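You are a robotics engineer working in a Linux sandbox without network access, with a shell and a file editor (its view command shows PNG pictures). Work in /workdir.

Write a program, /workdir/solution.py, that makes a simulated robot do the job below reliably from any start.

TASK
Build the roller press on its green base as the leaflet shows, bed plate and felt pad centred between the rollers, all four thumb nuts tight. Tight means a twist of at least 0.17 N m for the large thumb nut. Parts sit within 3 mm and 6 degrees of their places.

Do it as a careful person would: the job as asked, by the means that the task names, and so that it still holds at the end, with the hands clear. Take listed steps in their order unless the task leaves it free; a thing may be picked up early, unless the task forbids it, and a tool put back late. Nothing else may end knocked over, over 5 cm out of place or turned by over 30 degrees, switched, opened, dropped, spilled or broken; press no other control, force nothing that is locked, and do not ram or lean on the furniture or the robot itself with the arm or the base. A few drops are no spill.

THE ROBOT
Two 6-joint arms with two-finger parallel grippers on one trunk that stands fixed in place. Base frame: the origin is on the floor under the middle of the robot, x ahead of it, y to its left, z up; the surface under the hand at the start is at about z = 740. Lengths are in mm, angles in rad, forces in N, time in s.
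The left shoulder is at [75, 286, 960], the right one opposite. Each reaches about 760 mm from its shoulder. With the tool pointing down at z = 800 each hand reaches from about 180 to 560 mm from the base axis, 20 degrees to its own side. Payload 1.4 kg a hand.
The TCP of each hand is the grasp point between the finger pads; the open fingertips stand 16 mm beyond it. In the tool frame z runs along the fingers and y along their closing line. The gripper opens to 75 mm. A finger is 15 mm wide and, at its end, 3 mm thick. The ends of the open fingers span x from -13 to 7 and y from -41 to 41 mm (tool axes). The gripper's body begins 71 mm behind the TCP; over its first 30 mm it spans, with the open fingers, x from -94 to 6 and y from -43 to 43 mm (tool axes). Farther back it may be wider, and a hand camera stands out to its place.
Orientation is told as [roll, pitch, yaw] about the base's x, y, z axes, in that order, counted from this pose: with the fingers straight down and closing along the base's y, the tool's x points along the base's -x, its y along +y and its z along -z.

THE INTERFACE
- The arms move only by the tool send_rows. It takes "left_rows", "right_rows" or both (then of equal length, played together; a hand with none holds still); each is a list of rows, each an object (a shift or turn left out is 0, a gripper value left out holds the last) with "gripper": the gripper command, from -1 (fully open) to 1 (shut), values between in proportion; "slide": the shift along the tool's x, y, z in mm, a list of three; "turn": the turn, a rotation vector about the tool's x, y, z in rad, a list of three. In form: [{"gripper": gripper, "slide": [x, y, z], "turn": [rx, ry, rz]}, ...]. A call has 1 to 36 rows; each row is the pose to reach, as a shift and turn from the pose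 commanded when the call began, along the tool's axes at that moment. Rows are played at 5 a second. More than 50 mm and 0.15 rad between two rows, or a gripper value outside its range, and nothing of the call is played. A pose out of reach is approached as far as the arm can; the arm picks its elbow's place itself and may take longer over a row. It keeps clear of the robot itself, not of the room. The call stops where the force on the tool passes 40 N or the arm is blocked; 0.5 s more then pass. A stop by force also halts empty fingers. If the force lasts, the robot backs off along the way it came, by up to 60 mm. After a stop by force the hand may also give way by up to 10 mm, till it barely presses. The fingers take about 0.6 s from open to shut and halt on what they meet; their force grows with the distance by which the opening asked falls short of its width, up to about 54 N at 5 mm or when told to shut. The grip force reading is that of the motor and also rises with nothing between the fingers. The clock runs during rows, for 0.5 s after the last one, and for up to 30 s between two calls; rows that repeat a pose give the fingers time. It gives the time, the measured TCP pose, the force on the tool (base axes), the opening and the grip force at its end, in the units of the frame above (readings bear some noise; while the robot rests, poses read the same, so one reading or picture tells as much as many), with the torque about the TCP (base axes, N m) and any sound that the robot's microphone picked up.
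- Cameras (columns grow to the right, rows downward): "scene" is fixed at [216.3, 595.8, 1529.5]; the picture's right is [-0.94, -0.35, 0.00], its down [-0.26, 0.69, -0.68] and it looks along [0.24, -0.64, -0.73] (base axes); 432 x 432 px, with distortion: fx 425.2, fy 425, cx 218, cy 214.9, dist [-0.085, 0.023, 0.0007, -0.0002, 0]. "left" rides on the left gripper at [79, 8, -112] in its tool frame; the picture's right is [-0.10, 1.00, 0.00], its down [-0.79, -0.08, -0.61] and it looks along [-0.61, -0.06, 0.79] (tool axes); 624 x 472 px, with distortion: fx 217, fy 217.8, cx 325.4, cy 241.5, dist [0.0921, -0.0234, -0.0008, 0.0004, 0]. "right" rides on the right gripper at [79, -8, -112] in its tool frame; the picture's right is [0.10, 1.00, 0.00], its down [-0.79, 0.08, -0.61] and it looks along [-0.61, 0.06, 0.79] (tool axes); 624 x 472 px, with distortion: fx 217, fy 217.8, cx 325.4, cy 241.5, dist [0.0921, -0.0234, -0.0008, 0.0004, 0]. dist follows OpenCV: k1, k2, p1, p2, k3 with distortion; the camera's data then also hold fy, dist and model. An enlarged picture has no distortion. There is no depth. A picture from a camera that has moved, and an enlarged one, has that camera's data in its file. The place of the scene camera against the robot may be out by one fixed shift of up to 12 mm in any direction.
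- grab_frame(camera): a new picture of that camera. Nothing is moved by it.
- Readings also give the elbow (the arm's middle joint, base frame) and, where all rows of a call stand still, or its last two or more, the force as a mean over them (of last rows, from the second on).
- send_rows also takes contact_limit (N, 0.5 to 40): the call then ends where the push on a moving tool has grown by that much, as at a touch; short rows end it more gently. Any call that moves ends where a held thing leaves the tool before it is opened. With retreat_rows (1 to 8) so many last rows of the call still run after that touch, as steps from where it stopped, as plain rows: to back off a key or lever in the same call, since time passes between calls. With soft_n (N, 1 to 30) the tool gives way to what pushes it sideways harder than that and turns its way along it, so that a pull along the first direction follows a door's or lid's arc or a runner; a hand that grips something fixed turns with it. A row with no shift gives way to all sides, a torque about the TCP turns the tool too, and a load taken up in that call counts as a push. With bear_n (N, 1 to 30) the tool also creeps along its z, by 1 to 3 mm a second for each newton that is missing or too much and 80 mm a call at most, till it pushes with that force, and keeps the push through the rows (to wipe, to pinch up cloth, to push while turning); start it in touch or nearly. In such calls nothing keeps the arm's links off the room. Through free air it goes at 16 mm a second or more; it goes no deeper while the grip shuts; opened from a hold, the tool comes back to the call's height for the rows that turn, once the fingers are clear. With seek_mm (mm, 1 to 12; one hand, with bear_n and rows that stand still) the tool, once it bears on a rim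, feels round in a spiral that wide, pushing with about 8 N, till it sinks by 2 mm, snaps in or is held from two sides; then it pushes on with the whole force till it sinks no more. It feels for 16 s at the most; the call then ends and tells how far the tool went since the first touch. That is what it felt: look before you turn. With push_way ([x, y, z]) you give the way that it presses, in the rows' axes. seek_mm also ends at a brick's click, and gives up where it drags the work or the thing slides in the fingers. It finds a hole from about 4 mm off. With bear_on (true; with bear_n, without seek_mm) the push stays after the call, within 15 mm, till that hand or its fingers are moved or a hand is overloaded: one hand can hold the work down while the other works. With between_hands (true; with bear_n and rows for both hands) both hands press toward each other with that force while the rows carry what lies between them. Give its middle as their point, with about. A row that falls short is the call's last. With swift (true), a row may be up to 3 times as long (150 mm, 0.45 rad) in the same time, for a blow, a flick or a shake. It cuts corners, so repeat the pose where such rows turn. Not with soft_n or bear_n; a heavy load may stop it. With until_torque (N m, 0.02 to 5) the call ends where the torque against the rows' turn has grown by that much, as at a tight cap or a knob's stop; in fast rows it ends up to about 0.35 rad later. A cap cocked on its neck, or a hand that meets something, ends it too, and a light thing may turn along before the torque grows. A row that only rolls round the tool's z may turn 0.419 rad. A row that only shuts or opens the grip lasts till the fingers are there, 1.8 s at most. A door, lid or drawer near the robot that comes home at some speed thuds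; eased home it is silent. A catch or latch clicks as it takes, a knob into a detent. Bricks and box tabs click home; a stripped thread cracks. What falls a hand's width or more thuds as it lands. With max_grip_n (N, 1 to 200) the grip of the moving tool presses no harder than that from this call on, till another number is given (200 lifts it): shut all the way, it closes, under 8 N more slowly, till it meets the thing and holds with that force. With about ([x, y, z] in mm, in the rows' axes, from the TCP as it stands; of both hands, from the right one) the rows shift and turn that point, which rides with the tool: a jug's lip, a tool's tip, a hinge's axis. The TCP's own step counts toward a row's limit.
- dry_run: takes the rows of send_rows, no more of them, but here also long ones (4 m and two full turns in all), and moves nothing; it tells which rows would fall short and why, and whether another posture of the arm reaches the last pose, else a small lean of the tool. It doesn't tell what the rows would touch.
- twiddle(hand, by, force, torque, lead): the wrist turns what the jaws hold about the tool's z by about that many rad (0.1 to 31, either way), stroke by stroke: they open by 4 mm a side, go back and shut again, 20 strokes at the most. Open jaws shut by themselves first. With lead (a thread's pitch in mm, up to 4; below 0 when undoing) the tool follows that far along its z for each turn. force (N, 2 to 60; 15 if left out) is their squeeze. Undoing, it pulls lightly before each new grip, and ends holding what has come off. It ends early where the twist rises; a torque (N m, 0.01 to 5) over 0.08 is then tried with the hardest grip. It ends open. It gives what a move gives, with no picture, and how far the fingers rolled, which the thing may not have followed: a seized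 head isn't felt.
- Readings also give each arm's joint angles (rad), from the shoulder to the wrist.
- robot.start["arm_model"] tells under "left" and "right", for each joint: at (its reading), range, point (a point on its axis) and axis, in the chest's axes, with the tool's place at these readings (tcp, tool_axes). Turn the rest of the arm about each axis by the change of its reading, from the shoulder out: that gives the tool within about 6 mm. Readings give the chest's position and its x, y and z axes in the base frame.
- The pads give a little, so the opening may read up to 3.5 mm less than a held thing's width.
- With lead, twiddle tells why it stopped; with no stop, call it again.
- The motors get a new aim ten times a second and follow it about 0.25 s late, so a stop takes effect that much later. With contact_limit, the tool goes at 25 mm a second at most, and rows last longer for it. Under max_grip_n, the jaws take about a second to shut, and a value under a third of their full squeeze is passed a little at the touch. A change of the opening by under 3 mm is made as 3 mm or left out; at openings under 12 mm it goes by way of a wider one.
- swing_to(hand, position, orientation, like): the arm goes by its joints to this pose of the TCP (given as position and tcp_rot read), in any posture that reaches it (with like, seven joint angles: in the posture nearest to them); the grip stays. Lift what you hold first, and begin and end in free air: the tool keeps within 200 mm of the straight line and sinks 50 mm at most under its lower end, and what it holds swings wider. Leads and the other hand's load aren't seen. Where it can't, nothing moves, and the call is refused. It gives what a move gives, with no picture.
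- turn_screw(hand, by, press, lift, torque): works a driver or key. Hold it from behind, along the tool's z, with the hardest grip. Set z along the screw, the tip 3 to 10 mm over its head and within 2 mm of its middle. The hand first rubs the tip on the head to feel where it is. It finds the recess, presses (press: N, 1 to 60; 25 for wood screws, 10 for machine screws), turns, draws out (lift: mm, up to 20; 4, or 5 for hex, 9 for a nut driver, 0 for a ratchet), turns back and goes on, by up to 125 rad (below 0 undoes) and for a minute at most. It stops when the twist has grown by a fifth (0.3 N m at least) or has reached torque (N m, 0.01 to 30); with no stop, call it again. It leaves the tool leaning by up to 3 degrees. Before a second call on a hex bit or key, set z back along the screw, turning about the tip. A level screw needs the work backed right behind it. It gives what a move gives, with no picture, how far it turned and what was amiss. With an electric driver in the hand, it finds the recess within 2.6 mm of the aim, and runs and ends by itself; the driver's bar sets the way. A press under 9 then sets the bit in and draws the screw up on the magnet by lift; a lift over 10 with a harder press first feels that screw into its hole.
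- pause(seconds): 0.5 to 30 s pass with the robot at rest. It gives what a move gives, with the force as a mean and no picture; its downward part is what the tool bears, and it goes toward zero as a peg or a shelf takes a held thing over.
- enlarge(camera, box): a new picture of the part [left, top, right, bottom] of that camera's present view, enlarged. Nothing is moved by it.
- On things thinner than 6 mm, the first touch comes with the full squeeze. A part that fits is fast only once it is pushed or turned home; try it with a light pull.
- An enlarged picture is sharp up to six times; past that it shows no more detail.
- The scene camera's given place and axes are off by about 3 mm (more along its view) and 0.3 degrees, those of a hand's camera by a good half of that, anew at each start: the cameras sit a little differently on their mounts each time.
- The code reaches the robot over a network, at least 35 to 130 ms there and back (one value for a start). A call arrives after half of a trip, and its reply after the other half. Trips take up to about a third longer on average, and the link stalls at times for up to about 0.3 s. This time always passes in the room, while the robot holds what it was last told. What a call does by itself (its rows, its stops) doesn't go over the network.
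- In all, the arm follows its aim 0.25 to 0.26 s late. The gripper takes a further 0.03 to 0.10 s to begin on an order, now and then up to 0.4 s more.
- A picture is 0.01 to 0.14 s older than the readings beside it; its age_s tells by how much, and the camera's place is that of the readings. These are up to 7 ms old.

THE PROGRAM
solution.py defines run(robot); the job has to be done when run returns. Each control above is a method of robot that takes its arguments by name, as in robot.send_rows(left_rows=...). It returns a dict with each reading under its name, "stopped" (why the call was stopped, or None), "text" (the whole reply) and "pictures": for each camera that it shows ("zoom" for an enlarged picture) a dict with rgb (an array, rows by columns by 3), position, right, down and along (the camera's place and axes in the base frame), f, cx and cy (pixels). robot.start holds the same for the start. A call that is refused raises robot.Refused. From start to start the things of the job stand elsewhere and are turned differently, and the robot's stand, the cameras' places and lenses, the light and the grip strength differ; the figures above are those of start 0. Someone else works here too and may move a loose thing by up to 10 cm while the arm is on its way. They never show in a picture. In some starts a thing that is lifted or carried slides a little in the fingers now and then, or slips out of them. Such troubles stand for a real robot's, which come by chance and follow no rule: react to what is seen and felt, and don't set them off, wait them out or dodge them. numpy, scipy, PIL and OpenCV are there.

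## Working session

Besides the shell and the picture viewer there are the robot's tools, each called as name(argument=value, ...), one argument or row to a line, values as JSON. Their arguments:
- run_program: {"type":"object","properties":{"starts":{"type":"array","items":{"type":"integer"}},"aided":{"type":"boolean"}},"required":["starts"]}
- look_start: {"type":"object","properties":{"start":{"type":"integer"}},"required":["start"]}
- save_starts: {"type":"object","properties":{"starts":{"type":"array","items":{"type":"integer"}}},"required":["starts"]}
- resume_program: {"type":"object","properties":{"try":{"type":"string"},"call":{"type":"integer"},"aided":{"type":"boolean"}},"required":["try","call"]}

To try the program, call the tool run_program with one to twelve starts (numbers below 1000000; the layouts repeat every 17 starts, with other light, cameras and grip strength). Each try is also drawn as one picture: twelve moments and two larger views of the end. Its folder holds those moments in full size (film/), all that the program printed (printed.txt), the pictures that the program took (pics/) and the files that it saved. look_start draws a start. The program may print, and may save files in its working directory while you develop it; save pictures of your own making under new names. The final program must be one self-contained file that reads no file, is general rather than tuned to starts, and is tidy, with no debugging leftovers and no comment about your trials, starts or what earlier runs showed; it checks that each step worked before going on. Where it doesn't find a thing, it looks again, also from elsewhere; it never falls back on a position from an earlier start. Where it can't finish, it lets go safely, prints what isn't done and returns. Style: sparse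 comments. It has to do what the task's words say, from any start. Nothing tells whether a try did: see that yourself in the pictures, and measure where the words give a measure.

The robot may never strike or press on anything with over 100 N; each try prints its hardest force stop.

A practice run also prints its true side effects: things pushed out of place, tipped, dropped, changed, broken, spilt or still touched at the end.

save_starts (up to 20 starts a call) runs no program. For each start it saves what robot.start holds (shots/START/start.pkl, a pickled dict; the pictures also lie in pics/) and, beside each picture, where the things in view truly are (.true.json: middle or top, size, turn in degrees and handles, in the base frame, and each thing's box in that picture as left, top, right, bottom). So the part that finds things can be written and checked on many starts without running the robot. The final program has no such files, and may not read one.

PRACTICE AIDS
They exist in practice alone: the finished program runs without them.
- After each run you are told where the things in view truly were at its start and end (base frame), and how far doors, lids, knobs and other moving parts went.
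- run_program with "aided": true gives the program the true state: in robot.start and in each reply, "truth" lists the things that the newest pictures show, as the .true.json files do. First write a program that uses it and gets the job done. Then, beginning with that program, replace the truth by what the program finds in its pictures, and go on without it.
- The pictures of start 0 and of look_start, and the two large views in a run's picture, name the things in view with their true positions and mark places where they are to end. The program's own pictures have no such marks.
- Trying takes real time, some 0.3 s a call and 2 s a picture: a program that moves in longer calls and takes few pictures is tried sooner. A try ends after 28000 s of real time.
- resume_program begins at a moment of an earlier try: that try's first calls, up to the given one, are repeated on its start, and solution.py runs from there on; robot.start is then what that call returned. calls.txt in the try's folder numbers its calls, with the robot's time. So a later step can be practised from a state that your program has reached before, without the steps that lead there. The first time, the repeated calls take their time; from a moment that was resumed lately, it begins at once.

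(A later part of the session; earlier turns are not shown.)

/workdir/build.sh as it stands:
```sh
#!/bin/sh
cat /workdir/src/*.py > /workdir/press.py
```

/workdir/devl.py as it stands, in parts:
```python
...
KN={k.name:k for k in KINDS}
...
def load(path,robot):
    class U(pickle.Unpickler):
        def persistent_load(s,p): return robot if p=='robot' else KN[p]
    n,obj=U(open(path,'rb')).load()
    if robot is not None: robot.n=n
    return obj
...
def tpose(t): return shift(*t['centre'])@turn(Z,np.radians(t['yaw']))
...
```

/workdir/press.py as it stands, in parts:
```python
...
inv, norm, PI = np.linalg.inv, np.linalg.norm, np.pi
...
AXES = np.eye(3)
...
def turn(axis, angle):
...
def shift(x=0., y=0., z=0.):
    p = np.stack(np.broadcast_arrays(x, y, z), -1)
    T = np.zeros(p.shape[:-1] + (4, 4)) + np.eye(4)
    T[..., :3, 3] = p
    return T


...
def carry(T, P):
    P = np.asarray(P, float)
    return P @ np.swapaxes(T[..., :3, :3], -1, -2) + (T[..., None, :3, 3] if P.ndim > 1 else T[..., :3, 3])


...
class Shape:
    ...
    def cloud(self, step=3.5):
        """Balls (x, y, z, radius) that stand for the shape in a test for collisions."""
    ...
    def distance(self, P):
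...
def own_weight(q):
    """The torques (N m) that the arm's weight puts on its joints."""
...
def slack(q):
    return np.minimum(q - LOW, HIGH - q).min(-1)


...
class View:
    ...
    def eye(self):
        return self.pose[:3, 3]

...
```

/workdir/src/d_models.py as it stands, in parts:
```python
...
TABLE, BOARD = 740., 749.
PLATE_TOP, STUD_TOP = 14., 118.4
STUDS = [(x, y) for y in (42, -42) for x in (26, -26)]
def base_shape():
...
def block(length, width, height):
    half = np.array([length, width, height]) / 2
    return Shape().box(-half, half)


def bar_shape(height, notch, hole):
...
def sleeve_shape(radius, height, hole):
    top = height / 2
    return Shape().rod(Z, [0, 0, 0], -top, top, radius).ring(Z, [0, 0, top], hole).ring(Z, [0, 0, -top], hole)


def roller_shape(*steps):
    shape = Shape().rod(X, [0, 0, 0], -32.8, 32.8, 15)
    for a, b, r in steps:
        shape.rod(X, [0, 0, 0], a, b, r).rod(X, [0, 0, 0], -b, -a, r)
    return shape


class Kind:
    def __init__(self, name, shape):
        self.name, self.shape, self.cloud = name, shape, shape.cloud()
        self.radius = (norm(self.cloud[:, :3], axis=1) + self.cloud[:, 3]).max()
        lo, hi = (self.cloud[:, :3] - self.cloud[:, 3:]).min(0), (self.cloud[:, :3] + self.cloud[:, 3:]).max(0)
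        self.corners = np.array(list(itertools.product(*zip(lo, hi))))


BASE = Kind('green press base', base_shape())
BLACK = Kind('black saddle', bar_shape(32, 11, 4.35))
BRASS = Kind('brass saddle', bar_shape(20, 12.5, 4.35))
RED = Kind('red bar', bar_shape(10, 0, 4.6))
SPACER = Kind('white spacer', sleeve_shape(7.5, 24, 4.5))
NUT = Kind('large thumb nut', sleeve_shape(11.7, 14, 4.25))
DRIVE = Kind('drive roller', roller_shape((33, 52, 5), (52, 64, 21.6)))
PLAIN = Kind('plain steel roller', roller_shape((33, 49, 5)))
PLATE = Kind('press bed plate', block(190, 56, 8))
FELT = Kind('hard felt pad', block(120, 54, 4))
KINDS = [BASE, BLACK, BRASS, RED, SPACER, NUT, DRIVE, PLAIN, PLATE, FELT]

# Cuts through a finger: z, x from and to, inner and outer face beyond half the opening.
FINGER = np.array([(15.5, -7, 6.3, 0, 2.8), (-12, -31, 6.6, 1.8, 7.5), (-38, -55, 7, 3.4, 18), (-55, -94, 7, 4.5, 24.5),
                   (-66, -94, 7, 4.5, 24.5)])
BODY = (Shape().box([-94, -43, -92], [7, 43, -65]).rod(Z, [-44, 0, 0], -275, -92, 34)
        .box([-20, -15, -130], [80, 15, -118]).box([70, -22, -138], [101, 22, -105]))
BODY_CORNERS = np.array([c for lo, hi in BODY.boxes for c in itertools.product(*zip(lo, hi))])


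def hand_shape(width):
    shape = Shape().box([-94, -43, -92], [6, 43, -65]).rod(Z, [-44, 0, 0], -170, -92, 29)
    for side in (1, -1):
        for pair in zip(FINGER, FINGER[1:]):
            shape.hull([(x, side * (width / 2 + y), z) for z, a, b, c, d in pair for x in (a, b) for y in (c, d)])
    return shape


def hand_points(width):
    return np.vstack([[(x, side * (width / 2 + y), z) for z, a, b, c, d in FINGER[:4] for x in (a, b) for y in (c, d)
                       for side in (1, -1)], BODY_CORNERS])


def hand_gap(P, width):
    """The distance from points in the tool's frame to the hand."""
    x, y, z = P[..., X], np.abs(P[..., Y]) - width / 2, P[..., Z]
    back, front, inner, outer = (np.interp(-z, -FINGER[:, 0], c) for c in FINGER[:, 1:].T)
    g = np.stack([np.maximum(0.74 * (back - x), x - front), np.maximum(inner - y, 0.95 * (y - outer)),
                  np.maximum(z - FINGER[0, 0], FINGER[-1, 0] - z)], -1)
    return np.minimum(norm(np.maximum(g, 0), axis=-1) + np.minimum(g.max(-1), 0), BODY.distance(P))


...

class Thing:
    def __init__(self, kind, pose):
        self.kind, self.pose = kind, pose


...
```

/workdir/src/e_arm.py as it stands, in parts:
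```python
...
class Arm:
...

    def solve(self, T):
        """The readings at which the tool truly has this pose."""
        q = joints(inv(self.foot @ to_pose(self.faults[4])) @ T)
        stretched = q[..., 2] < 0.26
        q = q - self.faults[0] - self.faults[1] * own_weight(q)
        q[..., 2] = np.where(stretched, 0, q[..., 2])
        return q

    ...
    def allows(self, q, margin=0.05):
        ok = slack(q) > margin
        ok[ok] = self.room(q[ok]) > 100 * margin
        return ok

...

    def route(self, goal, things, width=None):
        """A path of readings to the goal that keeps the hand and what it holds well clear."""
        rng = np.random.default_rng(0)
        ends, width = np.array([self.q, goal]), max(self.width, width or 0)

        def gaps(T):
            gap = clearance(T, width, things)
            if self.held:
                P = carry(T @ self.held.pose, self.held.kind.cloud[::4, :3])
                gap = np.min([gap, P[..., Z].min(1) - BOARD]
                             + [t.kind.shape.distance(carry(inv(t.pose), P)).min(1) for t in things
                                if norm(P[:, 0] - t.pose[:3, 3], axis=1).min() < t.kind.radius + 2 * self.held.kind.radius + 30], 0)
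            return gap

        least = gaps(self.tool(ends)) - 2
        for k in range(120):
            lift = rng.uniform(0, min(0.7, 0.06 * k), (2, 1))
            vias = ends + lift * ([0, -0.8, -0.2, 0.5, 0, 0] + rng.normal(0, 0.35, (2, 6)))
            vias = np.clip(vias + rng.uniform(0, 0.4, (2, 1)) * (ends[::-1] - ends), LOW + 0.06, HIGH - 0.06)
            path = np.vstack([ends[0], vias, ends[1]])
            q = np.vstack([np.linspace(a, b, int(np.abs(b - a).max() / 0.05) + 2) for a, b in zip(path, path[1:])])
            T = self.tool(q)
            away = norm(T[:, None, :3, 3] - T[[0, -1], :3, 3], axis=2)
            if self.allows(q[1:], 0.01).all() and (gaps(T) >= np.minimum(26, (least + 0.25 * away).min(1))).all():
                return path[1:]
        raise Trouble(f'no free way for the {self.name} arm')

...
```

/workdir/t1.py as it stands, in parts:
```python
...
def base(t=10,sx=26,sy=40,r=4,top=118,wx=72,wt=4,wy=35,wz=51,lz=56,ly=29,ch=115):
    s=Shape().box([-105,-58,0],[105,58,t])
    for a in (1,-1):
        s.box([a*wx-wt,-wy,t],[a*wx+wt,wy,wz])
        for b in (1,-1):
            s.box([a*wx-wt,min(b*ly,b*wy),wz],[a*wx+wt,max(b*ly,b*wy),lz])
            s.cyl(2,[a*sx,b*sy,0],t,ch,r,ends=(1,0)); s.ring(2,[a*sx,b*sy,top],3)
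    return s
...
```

```bash
cd /workdir; python - <<'E'
s=open('src/d_models.py').read()
a=s.index('class Kind'); b=s.index('# Cuts through a finger'); c=s.index('class Thing')
hand=s[b:c]
hand=hand[:hand.index('def hand_points')]+'''def hand_points(width):
    cuts = np.vstack([np.linspace(FINGER[0], FINGER[1], 4), np.linspace(FINGER[1], FINGER[2], 3)[1:], FINGER[3]])
    return np.vstack([[(x, side * (width / 2 + y), z) for z, a, b, c, d in cuts for x in (a, b) for y in (c, d)
                       for side in (1, -1)], BODY_CORNERS])


'''+hand[hand.index('def hand_gap'):]
s=s[:a]+hand+'''class Kind:
    """A sort of part. rests: how it may lie; faces: where the fingers may take it."""

    def __init__(self, name, shape, mass=0., twins=(np.eye(4),), rests=(np.eye(4),), faces=(), squeeze=200):
        self.name, self.shape, self.cloud, self.mass, self.squeeze = name, shape, shape.cloud(), mass, squeeze
        self.radius = (norm(self.cloud[:, :3], axis=1) + self.cloud[:, 3]).max()
        lo, hi = (self.cloud[:, :3] - self.cloud[:, 3:]).min(0), (self.cloud[:, :3] + self.cloud[:, 3:]).max(0)
        self.corners, self.half = np.array(list(itertools.product(*zip(lo, hi)))), (hi - lo) / 2
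        self.twins = np.array(twins)
        self.rests = [shift(0, 0, np.abs(R[Z, :3]) @ self.half) @ R for R in rests]
        if faces:
            self.grasps, self.widths, self.risks = (np.concatenate(c) for c in zip(*(self.pinches(*f) for f in faces)))

    def pinches(self, closing, half, spots, depths, risk):
        """Tool poses round a face. closing turns the tool's y onto the face's normal."""
        half, found = np.array(half, float), []
        pad = np.array([(x, 0, z) for z in range(14, -2, -2) for x in np.arange(5, 0.87 * z - 20, -2)])
        for angle, spot, depth in itertools.product(np.radians(np.arange(0, 360, 10)), spots, depths):
            R = closing @ turn(Y, angle)
            way = np.where(np.abs(R[:3, Z]) < 1e-6, 1e-9, R[:3, Z])
            entry = ((half + np.sign(way) * spot) / np.abs(way)).min()
            G = shift(*(spot + way * (depth - entry - FINGER[0, 0]))) @ R
            P = carry(G, pad)
            P = P[(np.abs(P) <= half).all(1)]
            width = 2 * np.abs(closing[:3, Y]) @ half
            if len(P) >= 10:
                C = carry(inv(G), self.cloud[:, :3])
                if BODY.distance(C).min() > 8 and (hand_gap(C, width + 2) - self.cloud[:, 3]).min() > 0:
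                    spread = norm(P - P.mean(0), axis=1).mean()
                    found.append((G, width, risk + 12 / len(P) + (0.1 + 0.5 * self.mass) * norm(P.mean(0)) / spread))
        return [np.array(c) for c in zip(*found)]


def along(axis, *places):
    return np.outer(places, AXES[axis])


def bar(name, height, notch, hole, mass):
    half = (36, 7, height / 2)
    twins = [R @ S for R in HALF_TURN for S in (np.eye(4), turn(X, PI))[:1 if notch else 2]]
    faces = [(np.eye(4), half, along(X, -28, -18, -9, 0, 9, 18, 28), (7, 10, 14), 0),
             (turn(Z, PI / 2), half, along(Z, 0), (7, 10, 14), 3)]
    faces += [(turn(X, s * PI / 2), half, along(X, -22, 22), (8, 12), 0) for s in (1, -1)[:2 if notch else 1]]
    rests = [np.eye(4), turn(X, PI / 2), turn(Y, PI / 2)] + [turn(X, PI)] * (notch > 0)
    return Kind(name, bar_shape(height, notch, hole), mass, twins, rests, faces)


def round_twins(axis, count):
    return [R @ S for R in turn(axis, np.arange(count) * 2 * PI / count) for S in (np.eye(4), turn(Y, PI))]


def sleeve(name, radius, height, hole, mass):
    faces = [(np.eye(4), (3, radius, height / 2), along(Z, 0, height / 2 - 6), (8, 12), 0)]
    return Kind(name, sleeve_shape(radius, height, hole), mass, round_twins(Z, 24), [np.eye(4), turn(Y, PI / 2)], faces)


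def roller(name, mass, *steps):
    faces = [(np.eye(4), (33, 15, 2.5), along(X, *range(-28, 29, 7)), (8, 11), 0)]
    return Kind(name, roller_shape(*steps), mass, round_twins(X, 36), faces=faces)


def sheet(name, size, mass, squeeze):
    spots = along(X, *np.arange(-56, 57, 7))
    return Kind(name, block(*size), mass, HALF_TURN, squeeze=squeeze,
                faces=[(np.eye(4), np.array(size) / 2, spots, (size[Z], size[Z] + 4), 0)])


HALF_TURN = [np.eye(4), turn(Z, PI)]
BASE = Kind('green press base', base_shape(), 2.3, HALF_TURN)
BLACK = bar('black saddle', 32, 11, 4.35, 0.06)
BRASS = bar('brass saddle', 20, 12.5, 4.35, 0.1)
RED = bar('red bar', 10, 0, 4.6, 0.03)
SPACER = sleeve('white spacer', 7.5, 24, 4.5, 0.01)
NUT = sleeve('large thumb nut', 11.7, 14, 4.25, 0.04)
DRIVE = roller('drive roller', 0.4, (33, 52, 5), (52, 64, 21.6))
PLAIN = roller('plain steel roller', 0.35, (33, 49, 5))
PLATE = sheet('press bed plate', (190, 56, 8), 0.3, 200)
FELT = sheet('hard felt pad', (120, 54, 4), 0.01, 8)
KINDS = [BASE, BLACK, BRASS, RED, SPACER, NUT, DRIVE, PLAIN, PLATE, FELT]

# The leaflet's steps: each part and its place on the base.
STEPS = ([(BLACK, shift(0, y, 30)) for y in (42, -42)] + [(DRIVE, shift(0, 0, 40) @ turn(Z, PI / 2))]
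         + [(PLATE, shift(0, 0, 59)), (FELT, shift(0, 0, 65))] + [(SPACER, shift(x, y, 58)) for x, y in STUDS]
         + [(BRASS, shift(0, y, 80)) for y in (42, -42)] + [(PLAIN, shift(0, 0, 82.5) @ turn(Z, PI / 2))]
         + [(RED, shift(0, y, 95)) for y in (42, -42)] + [(NUT, shift(x, y, 107)) for x, y in STUDS])


class Thing:
    def __init__(self, kind, pose):
        self.kind, self.pose = kind, pose


class Bench:
    """What stands on the table. board: its outline as middle, heading and half sizes."""

    def __init__(self, things, board, half):
        self.things, self.board, self.half = things, board, half

    def inward(self, P):
        return (self.half - np.abs(carry(inv(self.board), P)[..., :2])).min(-1)

    def ground(self, P):
        return np.where(self.inward(P) > -2, BOARD, TABLE)

    def headroom(self, T, width):
        """How far the hand stays above the ground; the fingertips may come nearer than the rest."""
        points = hand_points(width)
        H = carry(T, points)
        return (H[..., Z] - self.ground(H) + np.clip(0.2 * points[:, Z] + 3, 0, 6)).min(-1)

    def clearance(self, T, width, skip=()):
        return np.minimum(self.headroom(T, width), clearance(T, width, [t for t in self.things if t not in skip]))


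def clearance(T, width, things, enough=30.):
    """How far the hand stays from the things, for a row of tool poses."""
    H, back, gap = carry(T, hand_points(width)), inv(T), np.full(len(T), enough)
    for thing in things:
        kind = thing.kind
        near = np.flatnonzero(hand_gap(carry(back, thing.pose[:3, 3]), width) - kind.radius < gap)
        if len(near):
            balls = hand_gap(carry(back[near] @ thing.pose, kind.cloud[:, :3]), width) - kind.cloud[:, 3]
            tips = kind.shape.distance(carry(inv(thing.pose), H[near]))
            gap[near] = np.min([gap[near], balls.min(1), tips.min(1)], 0)
    return gap


'''
open('src/d_models.py','w').write(s)
s=open('src/e_arm.py').read()
s=s.replace("def route(self, goal, things, width=None):","def route(self, goal, bench, width=None):").replace("gap = clearance(T, width, things)","gap = bench.clearance(T, width)").replace("P[..., Z].min(1) - BOARD]","(P[..., Z] - bench.ground(P)).min(1)]").replace(".min(1) for t in things",".min(1) for t in bench.things")
s=s.replace('''    def solve(self, T):''','''    def solve(self, T, sag=True):''').replace("q = q - self.faults[0] - self.faults[1] * own_weight(q)","q = q - self.faults[0] - (self.faults[1] * own_weight(q) if sag else 0)")
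open('src/e_arm.py','w').write(s)
E
cat > src/f_planner.py <<'E'
# ---------------------------------------------------------------- planning

NEVER, HOVER, RELAY = 1e6, 45., 4.


def strain(arm, T):
    """What it costs an arm to work with the tool at these poses."""
    cost = np.full(T.shape[:-2], NEVER)
    down = T[..., Z, Z] < -0.25
    q = arm.solve(T[down], sag=False)
    cost[down] = np.where(slack(q) > 0.08, 10 * np.maximum(1.1 - q[:, 2], 0) ** 2 + 5 * np.maximum(0.25 - slack(q), 0)
                          + 1.5 * (1 + T[down][:, Z, Z]), NEVER)
    return cost


def rises(kind, seat):
    """Heights above its seat that a part passes on its way down over the studs."""
    return np.linspace(0, STUD_TOP + 8 - seat[Z, 3] + kind.half[Z], 5)


def pinch_cost(gap):
    return np.where(gap > 1.5, np.maximum(8 - gap, 0) ** 2 / 12, NEVER)


class Stop:
    """A pose in which a part is taken or left, with the cost for each arm, twin of the part and grasp."""

    def __init__(self, arms, bench, part, pose, heights=(0, HOVER), drop=None, extra=0.):
        self.arms, self.bench, self.part, self.pose, self.heights, self.drop = arms, bench, part, pose, heights, drop
        self.tools = (pose @ part.kind.twins)[:, None] @ part.kind.grasps
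        low = self.tools[..., Z, Z] < -0.25
        self.costs, self.openings = np.full((len(arms),) + low.shape, NEVER), {}
        for cost, arm in zip(self.costs, arms):
            cost[low] = extra + np.maximum(*(strain(arm, shift(0, 0, h) @ self.tools[low]) for h in (heights[0], heights[-1])))
        for width in np.unique(part.kind.widths):
            some = (self.costs.min(0) < NEVER) & (part.kind.widths == width)
            self.costs[:, some] += pinch_cost(bench.headroom(self.tools[some], width + 6))

    def check(self, a, twin, grasp):
        """Adds what a close look at this choice shows. Tells whether it was checked before."""
        if (a, twin, grasp) in self.openings:
            return True
        arm, width = self.arms[a], self.part.kind.widths[grasp]
        T = shift(0, 0, np.union1d(self.heights, [6, 15])) @ self.tools[twin, grasp]
        own, choices = [Thing(self.part.kind, self.pose)], []
        for more, risk in ((6, 0),) if self.drop is not None else ((24, 0), (11, 0.7)):
            opening = min(width + more, 75)
            gap = clearance(T, opening, [t for t in self.bench.things if t is not self.part])
            if self.drop is not None:
                gap = np.minimum(gap + 2, clearance(T, width, [t for t in self.bench.things if t is not self.part]))
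            elif clearance(T, opening, own).min() < 1 or self.bench.headroom(T[:1], opening)[0] < 6.5:
                risk = NEVER
            choices.append((risk + pinch_cost(gap.min()), opening))
        cost, self.openings[a, twin, grasp] = min(choices)
        self.costs[a, twin, grasp] += cost if arm.allows(arm.solve(T, sag=False)).all() else NEVER
        return False


def cheapest(start, goals, relays, risks):
    """The cheapest chain of up to four moves: (cost, [(arm, grasp, stop, twin, stop, twin), ...])."""
    stops = [start] + goals + relays
    table = np.array([s.costs.min(1).ravel() for s in stops])
    risks = np.tile(risks, table.shape[1] // len(risks))
    first = 1 + len(goals)
    while True:
        togo = np.r_[NEVER, np.zeros(len(goals)), np.full(len(relays), NEVER)]
        levels = []
        for _ in range(4 if relays else 1):
            leave = table + togo[:, None]
            target = leave.argmin(0)
            total = table + leave.min(0) + risks
            levels.append((total.argmin(1), target))
            togo = np.r_[NEVER, np.zeros(len(goals)), total.min(1)[first:] + RELAY]
        cost, at, moves, sure = total[0].min(), 0, [], True
        if cost >= NEVER:
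            return NEVER, []
        for choice, target in levels[::-1]:
            a, grasp = divmod(choice[at], start.costs.shape[2])
            move, pair = [start.arms[a], grasp], (at, target[choice[at]])
            for k in pair:
                twin = stops[k].costs[a, :, grasp].argmin()
                sure &= stops[k].check(a, twin, grasp)
                table[k, choice[at]] = stops[k].costs[a, :, grasp].min()
                move += [stops[k], twin, stops[k].openings[a, twin, grasp]]
            moves.append(move)
            at = pair[1]
            if at < first:
                break
        if sure:
            return cost, moves


def free_spots(bench, part, count=14, avoid=()):
    """Places on the board with the most room round them, spread over the arms' common reach."""
    P = np.array([(x, y, BOARD + 5) for x in range(250, 520, 15) for y in range(-330, 331, 15)], float)
    room = np.min([bench.inward(P) + 25] + [t.kind.shape.distance(carry(inv(t.pose), P))
                                            for t in list(bench.things) + list(avoid) if t is not part], 0)
    worth = np.where(room > min(part.kind.radius, 45) + 14, np.minimum(room, part.kind.radius + 45) - 0.05 * np.abs(P[:, Y])
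                     - 0.05 * np.abs(P[:, X] - 370), -NEVER)
    spots = []
    while len(spots) < count and worth.max() > -NEVER:
        spots.append(P[worth.argmax()] - [0, 0, 5])
        worth[norm(P[:, :2] - spots[-1][:2], axis=1) < 55] = -NEVER
    return spots


def resting_stops(arms, bench, part, rests, avoid=()):
    kind, stops = part.kind, []
    for spot, rest in itertools.product(free_spots(bench, part, avoid=avoid), rests):
        upright = kind.half @ np.abs(rest[Z, :3])
        for yaw in np.arange(6) * PI / 6 if kind not in (SPACER, NUT) else [0]:
            pose = shift(*spot) @ turn(Z, yaw) @ rest
            P = carry(pose, kind.cloud[::3, :3])
            gap = min(t.kind.shape.distance(carry(inv(t.pose), P)).min() for t in list(bench.things) + list(avoid) if t is not part)
            if gap > 12 and bench.inward(P).min() > 6:
                stops.append(Stop(arms, bench, part, pose, extra=1.0 * (upright > 20)))
    return stops


def seat_stops(arms, bench, part, base, seat):
    kind = part.kind
    return [Stop(arms, bench, part, shift(0, 0, drop) @ base @ seat, rises(kind, shift(0, 0, drop) @ seat), drop, 0.25 * drop)
            for drop in ((0,) if kind is NUT else (0, 3, 6, 10))]


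def plan(arms, bench, part, goals, good=6.):
    """Moves that bring a part to one of the goals, by way of other places or the other hand if need be."""
    kind = part.kind
    start = Stop(arms, bench, part, part.pose)
    cost, moves = cheapest(start, goals, [], kind.risks)
    if cost > good:
        rests = kind.rests[:1] if abs(part.pose[Z, Z]) > 0.9 or kind not in (BLACK, BRASS, RED) else kind.rests
        cost, moves = cheapest(start, goals, resting_stops(arms, bench, part, rests), kind.risks)
    return cost, moves


E
./build.sh; cat > off.py <<'E'
from devl import *
import json,glob
def layout(s):
    seen={}
    for f in sorted(glob.glob(f'/workdir/shots/{s}/pics/*.true.json')):
        for t in json.load(open(f))['things']: seen[(t['name'],tuple(round(c) for c in t['centre']))]=t
    th=[]
    for t in seen.values():
        if t['name'] not in KN: continue
        T=tpose(t)@shift(0,0,-59*('base' in t['name']))
        if t['tilt']>60: T=T@(turn(X,PI/2) if 'spacer' not in t['name'] else turn(Y,PI/2))
        if 'roller' in t['name']: T=T@turn(Z,PI/2)
        if 'nut' not in t['name']: th.append(Thing(KN[t['name']],T))
    p=[t for t in th if t.kind is PLATE][0].pose[:3,3]; x0,y0=p[0]-65,p[1]+265
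    for y in (87,29,-29,-87): th.append(Thing(NUT,shift(x0-150,y0+y,756)))
    class R: start=pickle.load(open(f'/workdir/shots/{s}/start.pkl','rb'))
    arms=[Arm(R,h) for h in ('left','right')]
    return arms,Bench(th,shift(x0-45,y0+10,749),np.array([167,425.]))
def desc(moves):
    o=[]
    for arm,g,s0,t0,w0,s1,t1,w1 in moves:
        f=lambda s,t:'%.0f°/%.2f'%(np.degrees(np.arccos(-s.tools[t,g][2,2])),arm.solve(s.tools[t,g])[2])
        o.append('%s w%.0f %s>%s%s'%(arm.name[0],s0.part.kind.widths[g],f(s0,t0),f(s1,t1),' d%d'%s1.drop if s1.drop else ''))
    return '; '.join(o)
E
cat > s3.py <<'E'
import time; t=time.time()
from off import *
print(time.time()-t,[(len(k.grasps),len(k.twins)) for k in KINDS[1:]])
arms,bench=layout(8); base=[t for t in bench.things if t.kind is BASE][0]; base.pose=shift(395,20,749)@turn(Z,-PI/2)
loose=[t for t in bench.things if t is not base]
for kind,seat in STEPS:
    t=time.time(); part=[p for p in loose if p.kind is kind][0]
    c,m=plan(arms,bench,part,seat_stops(arms,bench,part,base.pose,seat)); print(kind.name,part.pose[:3,3],'%.1f'%c,desc(m),'%.1fs'%(time.time()-t))
    loose.remove(part); part.pose=base.pose@seat
E
timeout 500 python s3.py
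```

```text
2.692161798477173 [(1152, 2), (1152, 2), (1008, 4), (144, 48), (144, 48), (314, 72), (608, 72), (958, 2), (914, 2)]
black saddle [230. 185. 761.] 3.4 l w14 10°/2.59>10°/1.17 3.5s
black saddle [434. 428. 765.] 2.2 l w14 10°/1.69>10°/1.61 2.4s
drive roller [470. 226. 773.] 2.0 l w30 20°/1.81>28°/1.93 13.0s
press bed plate [ 520. -225.  761.] 3.6 r w56 40°/1.25>40°/1.91 5.2s
hard felt pad [ 428. -200.  759.] 7.5 r w54 20°/1.80>20°/1.13 d10 9.0s
white spacer [ 431. -328.  761.] 2.6 r w15 20°/2.07>20°/1.41 17.6s
white spacer [ 397. -341.  761.] 2.8 r w15 30°/2.43>30°/1.34 10.9s
white spacer [ 376. -258.  761.] 2.6 r w15 20°/2.14>20°/1.73 29.1s
white spacer [ 345. -239.  761.] 2.5 r w15 10°/1.99>10°/1.37 22.0s
brass saddle [269. 322. 759.] 0.8 l w14 20°/2.70>20°/1.33 0.2s
brass saddle [347. 330. 759.] 0.7 l w14 10°/2.26>10°/1.61 0.4s
plain steel roller [470. 319. 773.] 0.9 l w30 20°/1.88>20°/1.59 1.1s
red bar [ 295. -140.  754.] 3.6 l w14 10°/1.06>10°/1.10 d10 9.3s
red bar [ 585. -124.  745.] 1000000.0  0.9s
large thumb nut [305. 127. 756.] 1.6 r w23 20°/1.37>20°/1.20 7.2s
large thumb nut [305.  69. 756.] 1.9 l w23 10°/2.12>10°/1.36 18.5s
large thumb nut [305.  11. 756.] 1.2 l w23 0°/1.85>0°/1.16 14.1s
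large thumb nut [305. -47. 756.] 1.2 l w23 0°/1.57>0°/1.44 11.9s
```

```bash
cd /workdir; python - <<'E'
s=open('src/d_models.py').read()
a=s.index('def clearance(T, width, things')
s=s[:a]+'''def clearance(T, width, things, enough=30.):
    """How far the hand stays from the things, for a row of tool poses."""
    H, back, gap = carry(T, hand_points(width)), inv(T), np.full(len(T), float(enough))
    if things:
        apart = hand_gap(carry(back, [t.pose[:3, 3] for t in things]), width) - [t.kind.radius for t in things]
    for k, thing in enumerate(things):
        near, cloud = np.flatnonzero(apart[:, k] < gap), thing.kind.cloud
        if len(near):
            P = carry(back[near] @ thing.pose, cloud[:, :3])
            i, j = np.nonzero(np.maximum(P[..., Z] - 16, np.abs(P[..., Y]) - 62) - cloud[:, 3] < enough)
            np.minimum.at(gap, near[i], hand_gap(P[i, j], width) - cloud[j, 3])
            P = carry(inv(thing.pose), H[near])
            i, j = np.nonzero(((P > thing.kind.corners[0] - enough) & (P < thing.kind.corners[-1] + enough)).all(-1))
            np.minimum.at(gap, near[i], thing.kind.shape.distance(P[i, j]))
    return gap


'''
s=s.replace('''def hand_points(width):
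    cuts = np.vstack([np.linspace(FINGER[0], FINGER[1], 4), np.linspace(FINGER[1], FINGER[2], 3)[1:], FINGER[3]])
    return np.vstack([[(x, side * (width / 2 + y), z) for z, a, b, c, d in cuts for x in (a, b) for y in (c, d)
                       for side in (1, -1)], BODY_CORNERS])
''','''FINGER_POINTS = np.array([(x, side * y, z) for z, a, b, c, d in np.vstack([np.linspace(*FINGER[:2], 3), FINGER[2:4]])
                          for x in (a, b) for y in (c + 1e-3, d) for side in (1, -1)])


def hand_points(width):
    return np.vstack([FINGER_POINTS + np.sign(FINGER_POINTS) * [0, width / 2, 0], BODY_CORNERS])
''')
open('src/d_models.py','w').write(s)
s=open('src/f_planner.py').read()
a=s.index('class Stop'); b=s.index('def free_spots')
s=s[:a]+'''class Stop:
    """A pose in which a part is taken or left, with the cost for each arm, twin of the part and grasp."""

    def __init__(self, arms, bench, part, pose, heights=(0, HOVER), drop=None, extra=0.):
        self.arms, self.bench, self.part, self.pose, self.drop = arms, bench, part, pose, drop
        self.heights, kind = np.union1d(heights, [8]), part.kind
        R = pose @ kind.twins
        self.twins, self.grasps = np.nonzero(R[:, Z, :3] @ kind.grasps[:, :3, Z].T < -0.45)
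        self.tools = R[self.twins] @ kind.grasps[self.grasps]
        self.widths = kind.widths[self.grasps]
        self.costs = extra + np.array([np.maximum(strain(arm, self.tools), strain(arm, shift(0, 0, heights[-1]) @ self.tools))
                                       for arm in arms])
        for width in np.unique(kind.widths):
            some = (self.costs.min(0) < NEVER) & (self.widths == width)
            self.costs[:, some] += pinch_cost(bench.headroom(self.tools[some], width + 6))
        self.openings = np.zeros(len(self.tools))

    def best(self):
        table = np.full((len(self.arms), len(self.part.kind.grasps)), NEVER)
        for row, cost in zip(table, self.costs):
            np.minimum.at(row, self.grasps, cost)
        return table.ravel()

    def choose(self, a, grasp):
        return np.where(self.grasps == grasp, self.costs[a], 2 * NEVER).argmin()

    def check(self, rest):
        """Adds what a close look shows to the choices that promise most, given what the rest of the way costs."""
        total = (self.costs + rest.reshape(len(self.arms), -1)[:, self.grasps]).min(0) + NEVER * (self.openings > 0)
        batch = np.argsort(total)[:min(40, np.sum(total < total.min() + 2))]
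        others, own = [t for t in self.bench.things if t is not self.part], [Thing(self.part.kind, self.pose)]
        for width in np.unique(self.widths[batch]):
            some = batch[self.widths[batch] == width]
            T = shift(0, 0, self.heights)[:, None] @ self.tools[some]

            def gap(opening, things):
                return clearance(T.reshape(-1, 4, 4), opening, things, 8).reshape(T.shape[:2]).min(0)

            if self.drop is None:
                openings = np.minimum(width + np.array([24, 11]), 75)
                costs = np.array([risk + pinch_cost(gap(w, others))
                                  + NEVER * ((gap(w, own) < 1) | (self.bench.headroom(T[0], w) < 6.5))
                                  for w, risk in zip(openings, (0, 0.7))])
            else:
                openings = np.minimum([width + 6], 75)
                costs = pinch_cost(np.minimum(gap(openings[0], others) + 2, gap(width, others)))[None]
            self.openings[some] = openings[costs.argmin(0)]
            for cost, arm in zip(self.costs, self.arms):
                cost[some] += costs.min(0) + NEVER * ~arm.allows(arm.solve(T, sag=False)).all(0)


def cheapest(start, goals, relays, risks):
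    """The cheapest chain of up to four moves, each as (arm, stop, choice, next stop, choice), and its cost."""
    stops, first = [start] + goals + relays, 1 + len(goals)
    table, risks = np.array([s.best() for s in stops]), np.tile(risks, len(start.arms))
    while True:
        togo, levels = np.r_[NEVER, np.zeros(len(goals)), np.full(len(relays), NEVER)], []
        for _ in range(4 if relays else 1):
            leave = table + togo[:, None]
            total = table + leave.min(0) + risks
            levels.append((total.argmin(1), leave.argmin(0), leave.min(0)))
            togo = np.r_[NEVER, np.zeros(len(goals)), total.min(1)[first:] + RELAY]
        cost, at, moves, sure = total[0].min(), 0, [], True
        if cost >= NEVER:
            return NEVER, []
        for choice, target, onward in levels[::-1]:
            a, grasp = divmod(choice[at], len(start.part.kind.grasps))
            move, to = [start.arms[a]], target[choice[at]]
            for k, rest in ((at, onward + risks), (to, table[at] + risks)):
                move += [stops[k], stops[k].choose(a, grasp)]
                if not stops[k].openings[move[-1]]:
                    stops[k].check(rest)
                    table[k], sure = stops[k].best(), False
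            moves.append(move)
            at = to
            if at < first:
                break
        if sure:
            return cost, moves


'''+s[b:]
s=s.replace('''    cost = np.full(T.shape[:-2], NEVER)
    down = T[..., Z, Z] < -0.25
    q = arm.solve(T[down], sag=False)
    cost[down] = np.where(slack(q) > 0.08, 10 * np.maximum(1.1 - q[:, 2], 0) ** 2 + 5 * np.maximum(0.25 - slack(q), 0)
                          + 1.5 * (1 + T[down][:, Z, Z]), NEVER)
    return cost
''','''    q = arm.solve(T, sag=False)
    free = slack(q)
    return np.where(free > 0.08, 10 * np.maximum(1.1 - q[..., 2], 0) ** 2 + 5 * np.maximum(0.25 - free, 0)
                    + 1.5 * (1 + T[..., Z, Z]), NEVER)
''')
open('src/f_planner.py','w').write(s)
s=open('off.py').read()
s=s[:s.index('def desc')]+'''def desc(moves):
    o=[]
    for arm,s0,i0,s1,i1 in moves:
        f=lambda s,i:'%.0f°/%.2f'%(np.degrees(np.arccos(-s.tools[i][2,2])),arm.solve(s.tools[i])[2])
        o.append('%s w%.0f %s>%s%s'%(arm.name[0],s0.widths[i0],f(s0,i0),f(s1,i1),' d%d'%s1.drop if s1.drop else ''))
    return '; '.join(o)
'''
open('off.py','w').write(s)
E
./build.sh; timeout 500 python s3.py
```

```text
2.2120189666748047 [(1152, 2), (1152, 2), (1008, 4), (144, 48), (144, 48), (314, 72), (608, 72), (958, 2), (914, 2)]
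black saddle [230. 185. 761.] 3.4 l w14 10°/2.59>10°/1.17 0.4s
black saddle [434. 428. 765.] 2.2 l w14 10°/1.69>10°/1.61 0.3s
drive roller [470. 226. 773.] 2.0 l w30 20°/1.81>28°/1.93 2.0s
press bed plate [ 520. -225.  761.] 3.6 r w56 40°/1.25>40°/1.91 0.8s
hard felt pad [ 428. -200.  759.] 7.5 r w54 20°/1.80>20°/1.13 d10 1.7s
white spacer [ 431. -328.  761.] 2.6 r w15 20°/2.07>20°/1.41 3.0s
white spacer [ 397. -341.  761.] 2.8 r w15 30°/2.43>30°/1.34 2.6s
white spacer [ 376. -258.  761.] 2.6 r w15 20°/2.14>20°/1.73 3.7s
white spacer [ 345. -239.  761.] 2.4 r w15 10°/1.99>10°/1.37 3.4s
brass saddle [269. 322. 759.] 0.8 l w14 20°/2.70>20°/1.33 0.1s
brass saddle [347. 330. 759.] 0.7 l w14 10°/2.26>10°/1.61 0.1s
plain steel roller [470. 319. 773.] 0.9 l w30 20°/1.88>20°/1.59 0.3s
red bar [ 295. -140.  754.] 3.6 l w14 10°/1.06>10°/1.10 d10 1.1s
red bar [ 585. -124.  745.] 6.0 r w72 30°/1.26>30°/1.71 d6 0.5s
large thumb nut [305. 127. 756.] 1.6 r w23 20°/1.37>20°/1.20 1.0s
large thumb nut [305.  69. 756.] 1.9 l w23 10°/2.12>10°/1.36 2.5s
large thumb nut [305.  11. 756.] 1.2 l w23 0°/1.85>0°/1.16 1.8s
large thumb nut [305. -47. 756.] 1.2 l w23 0°/1.57>0°/1.44 1.3s
```

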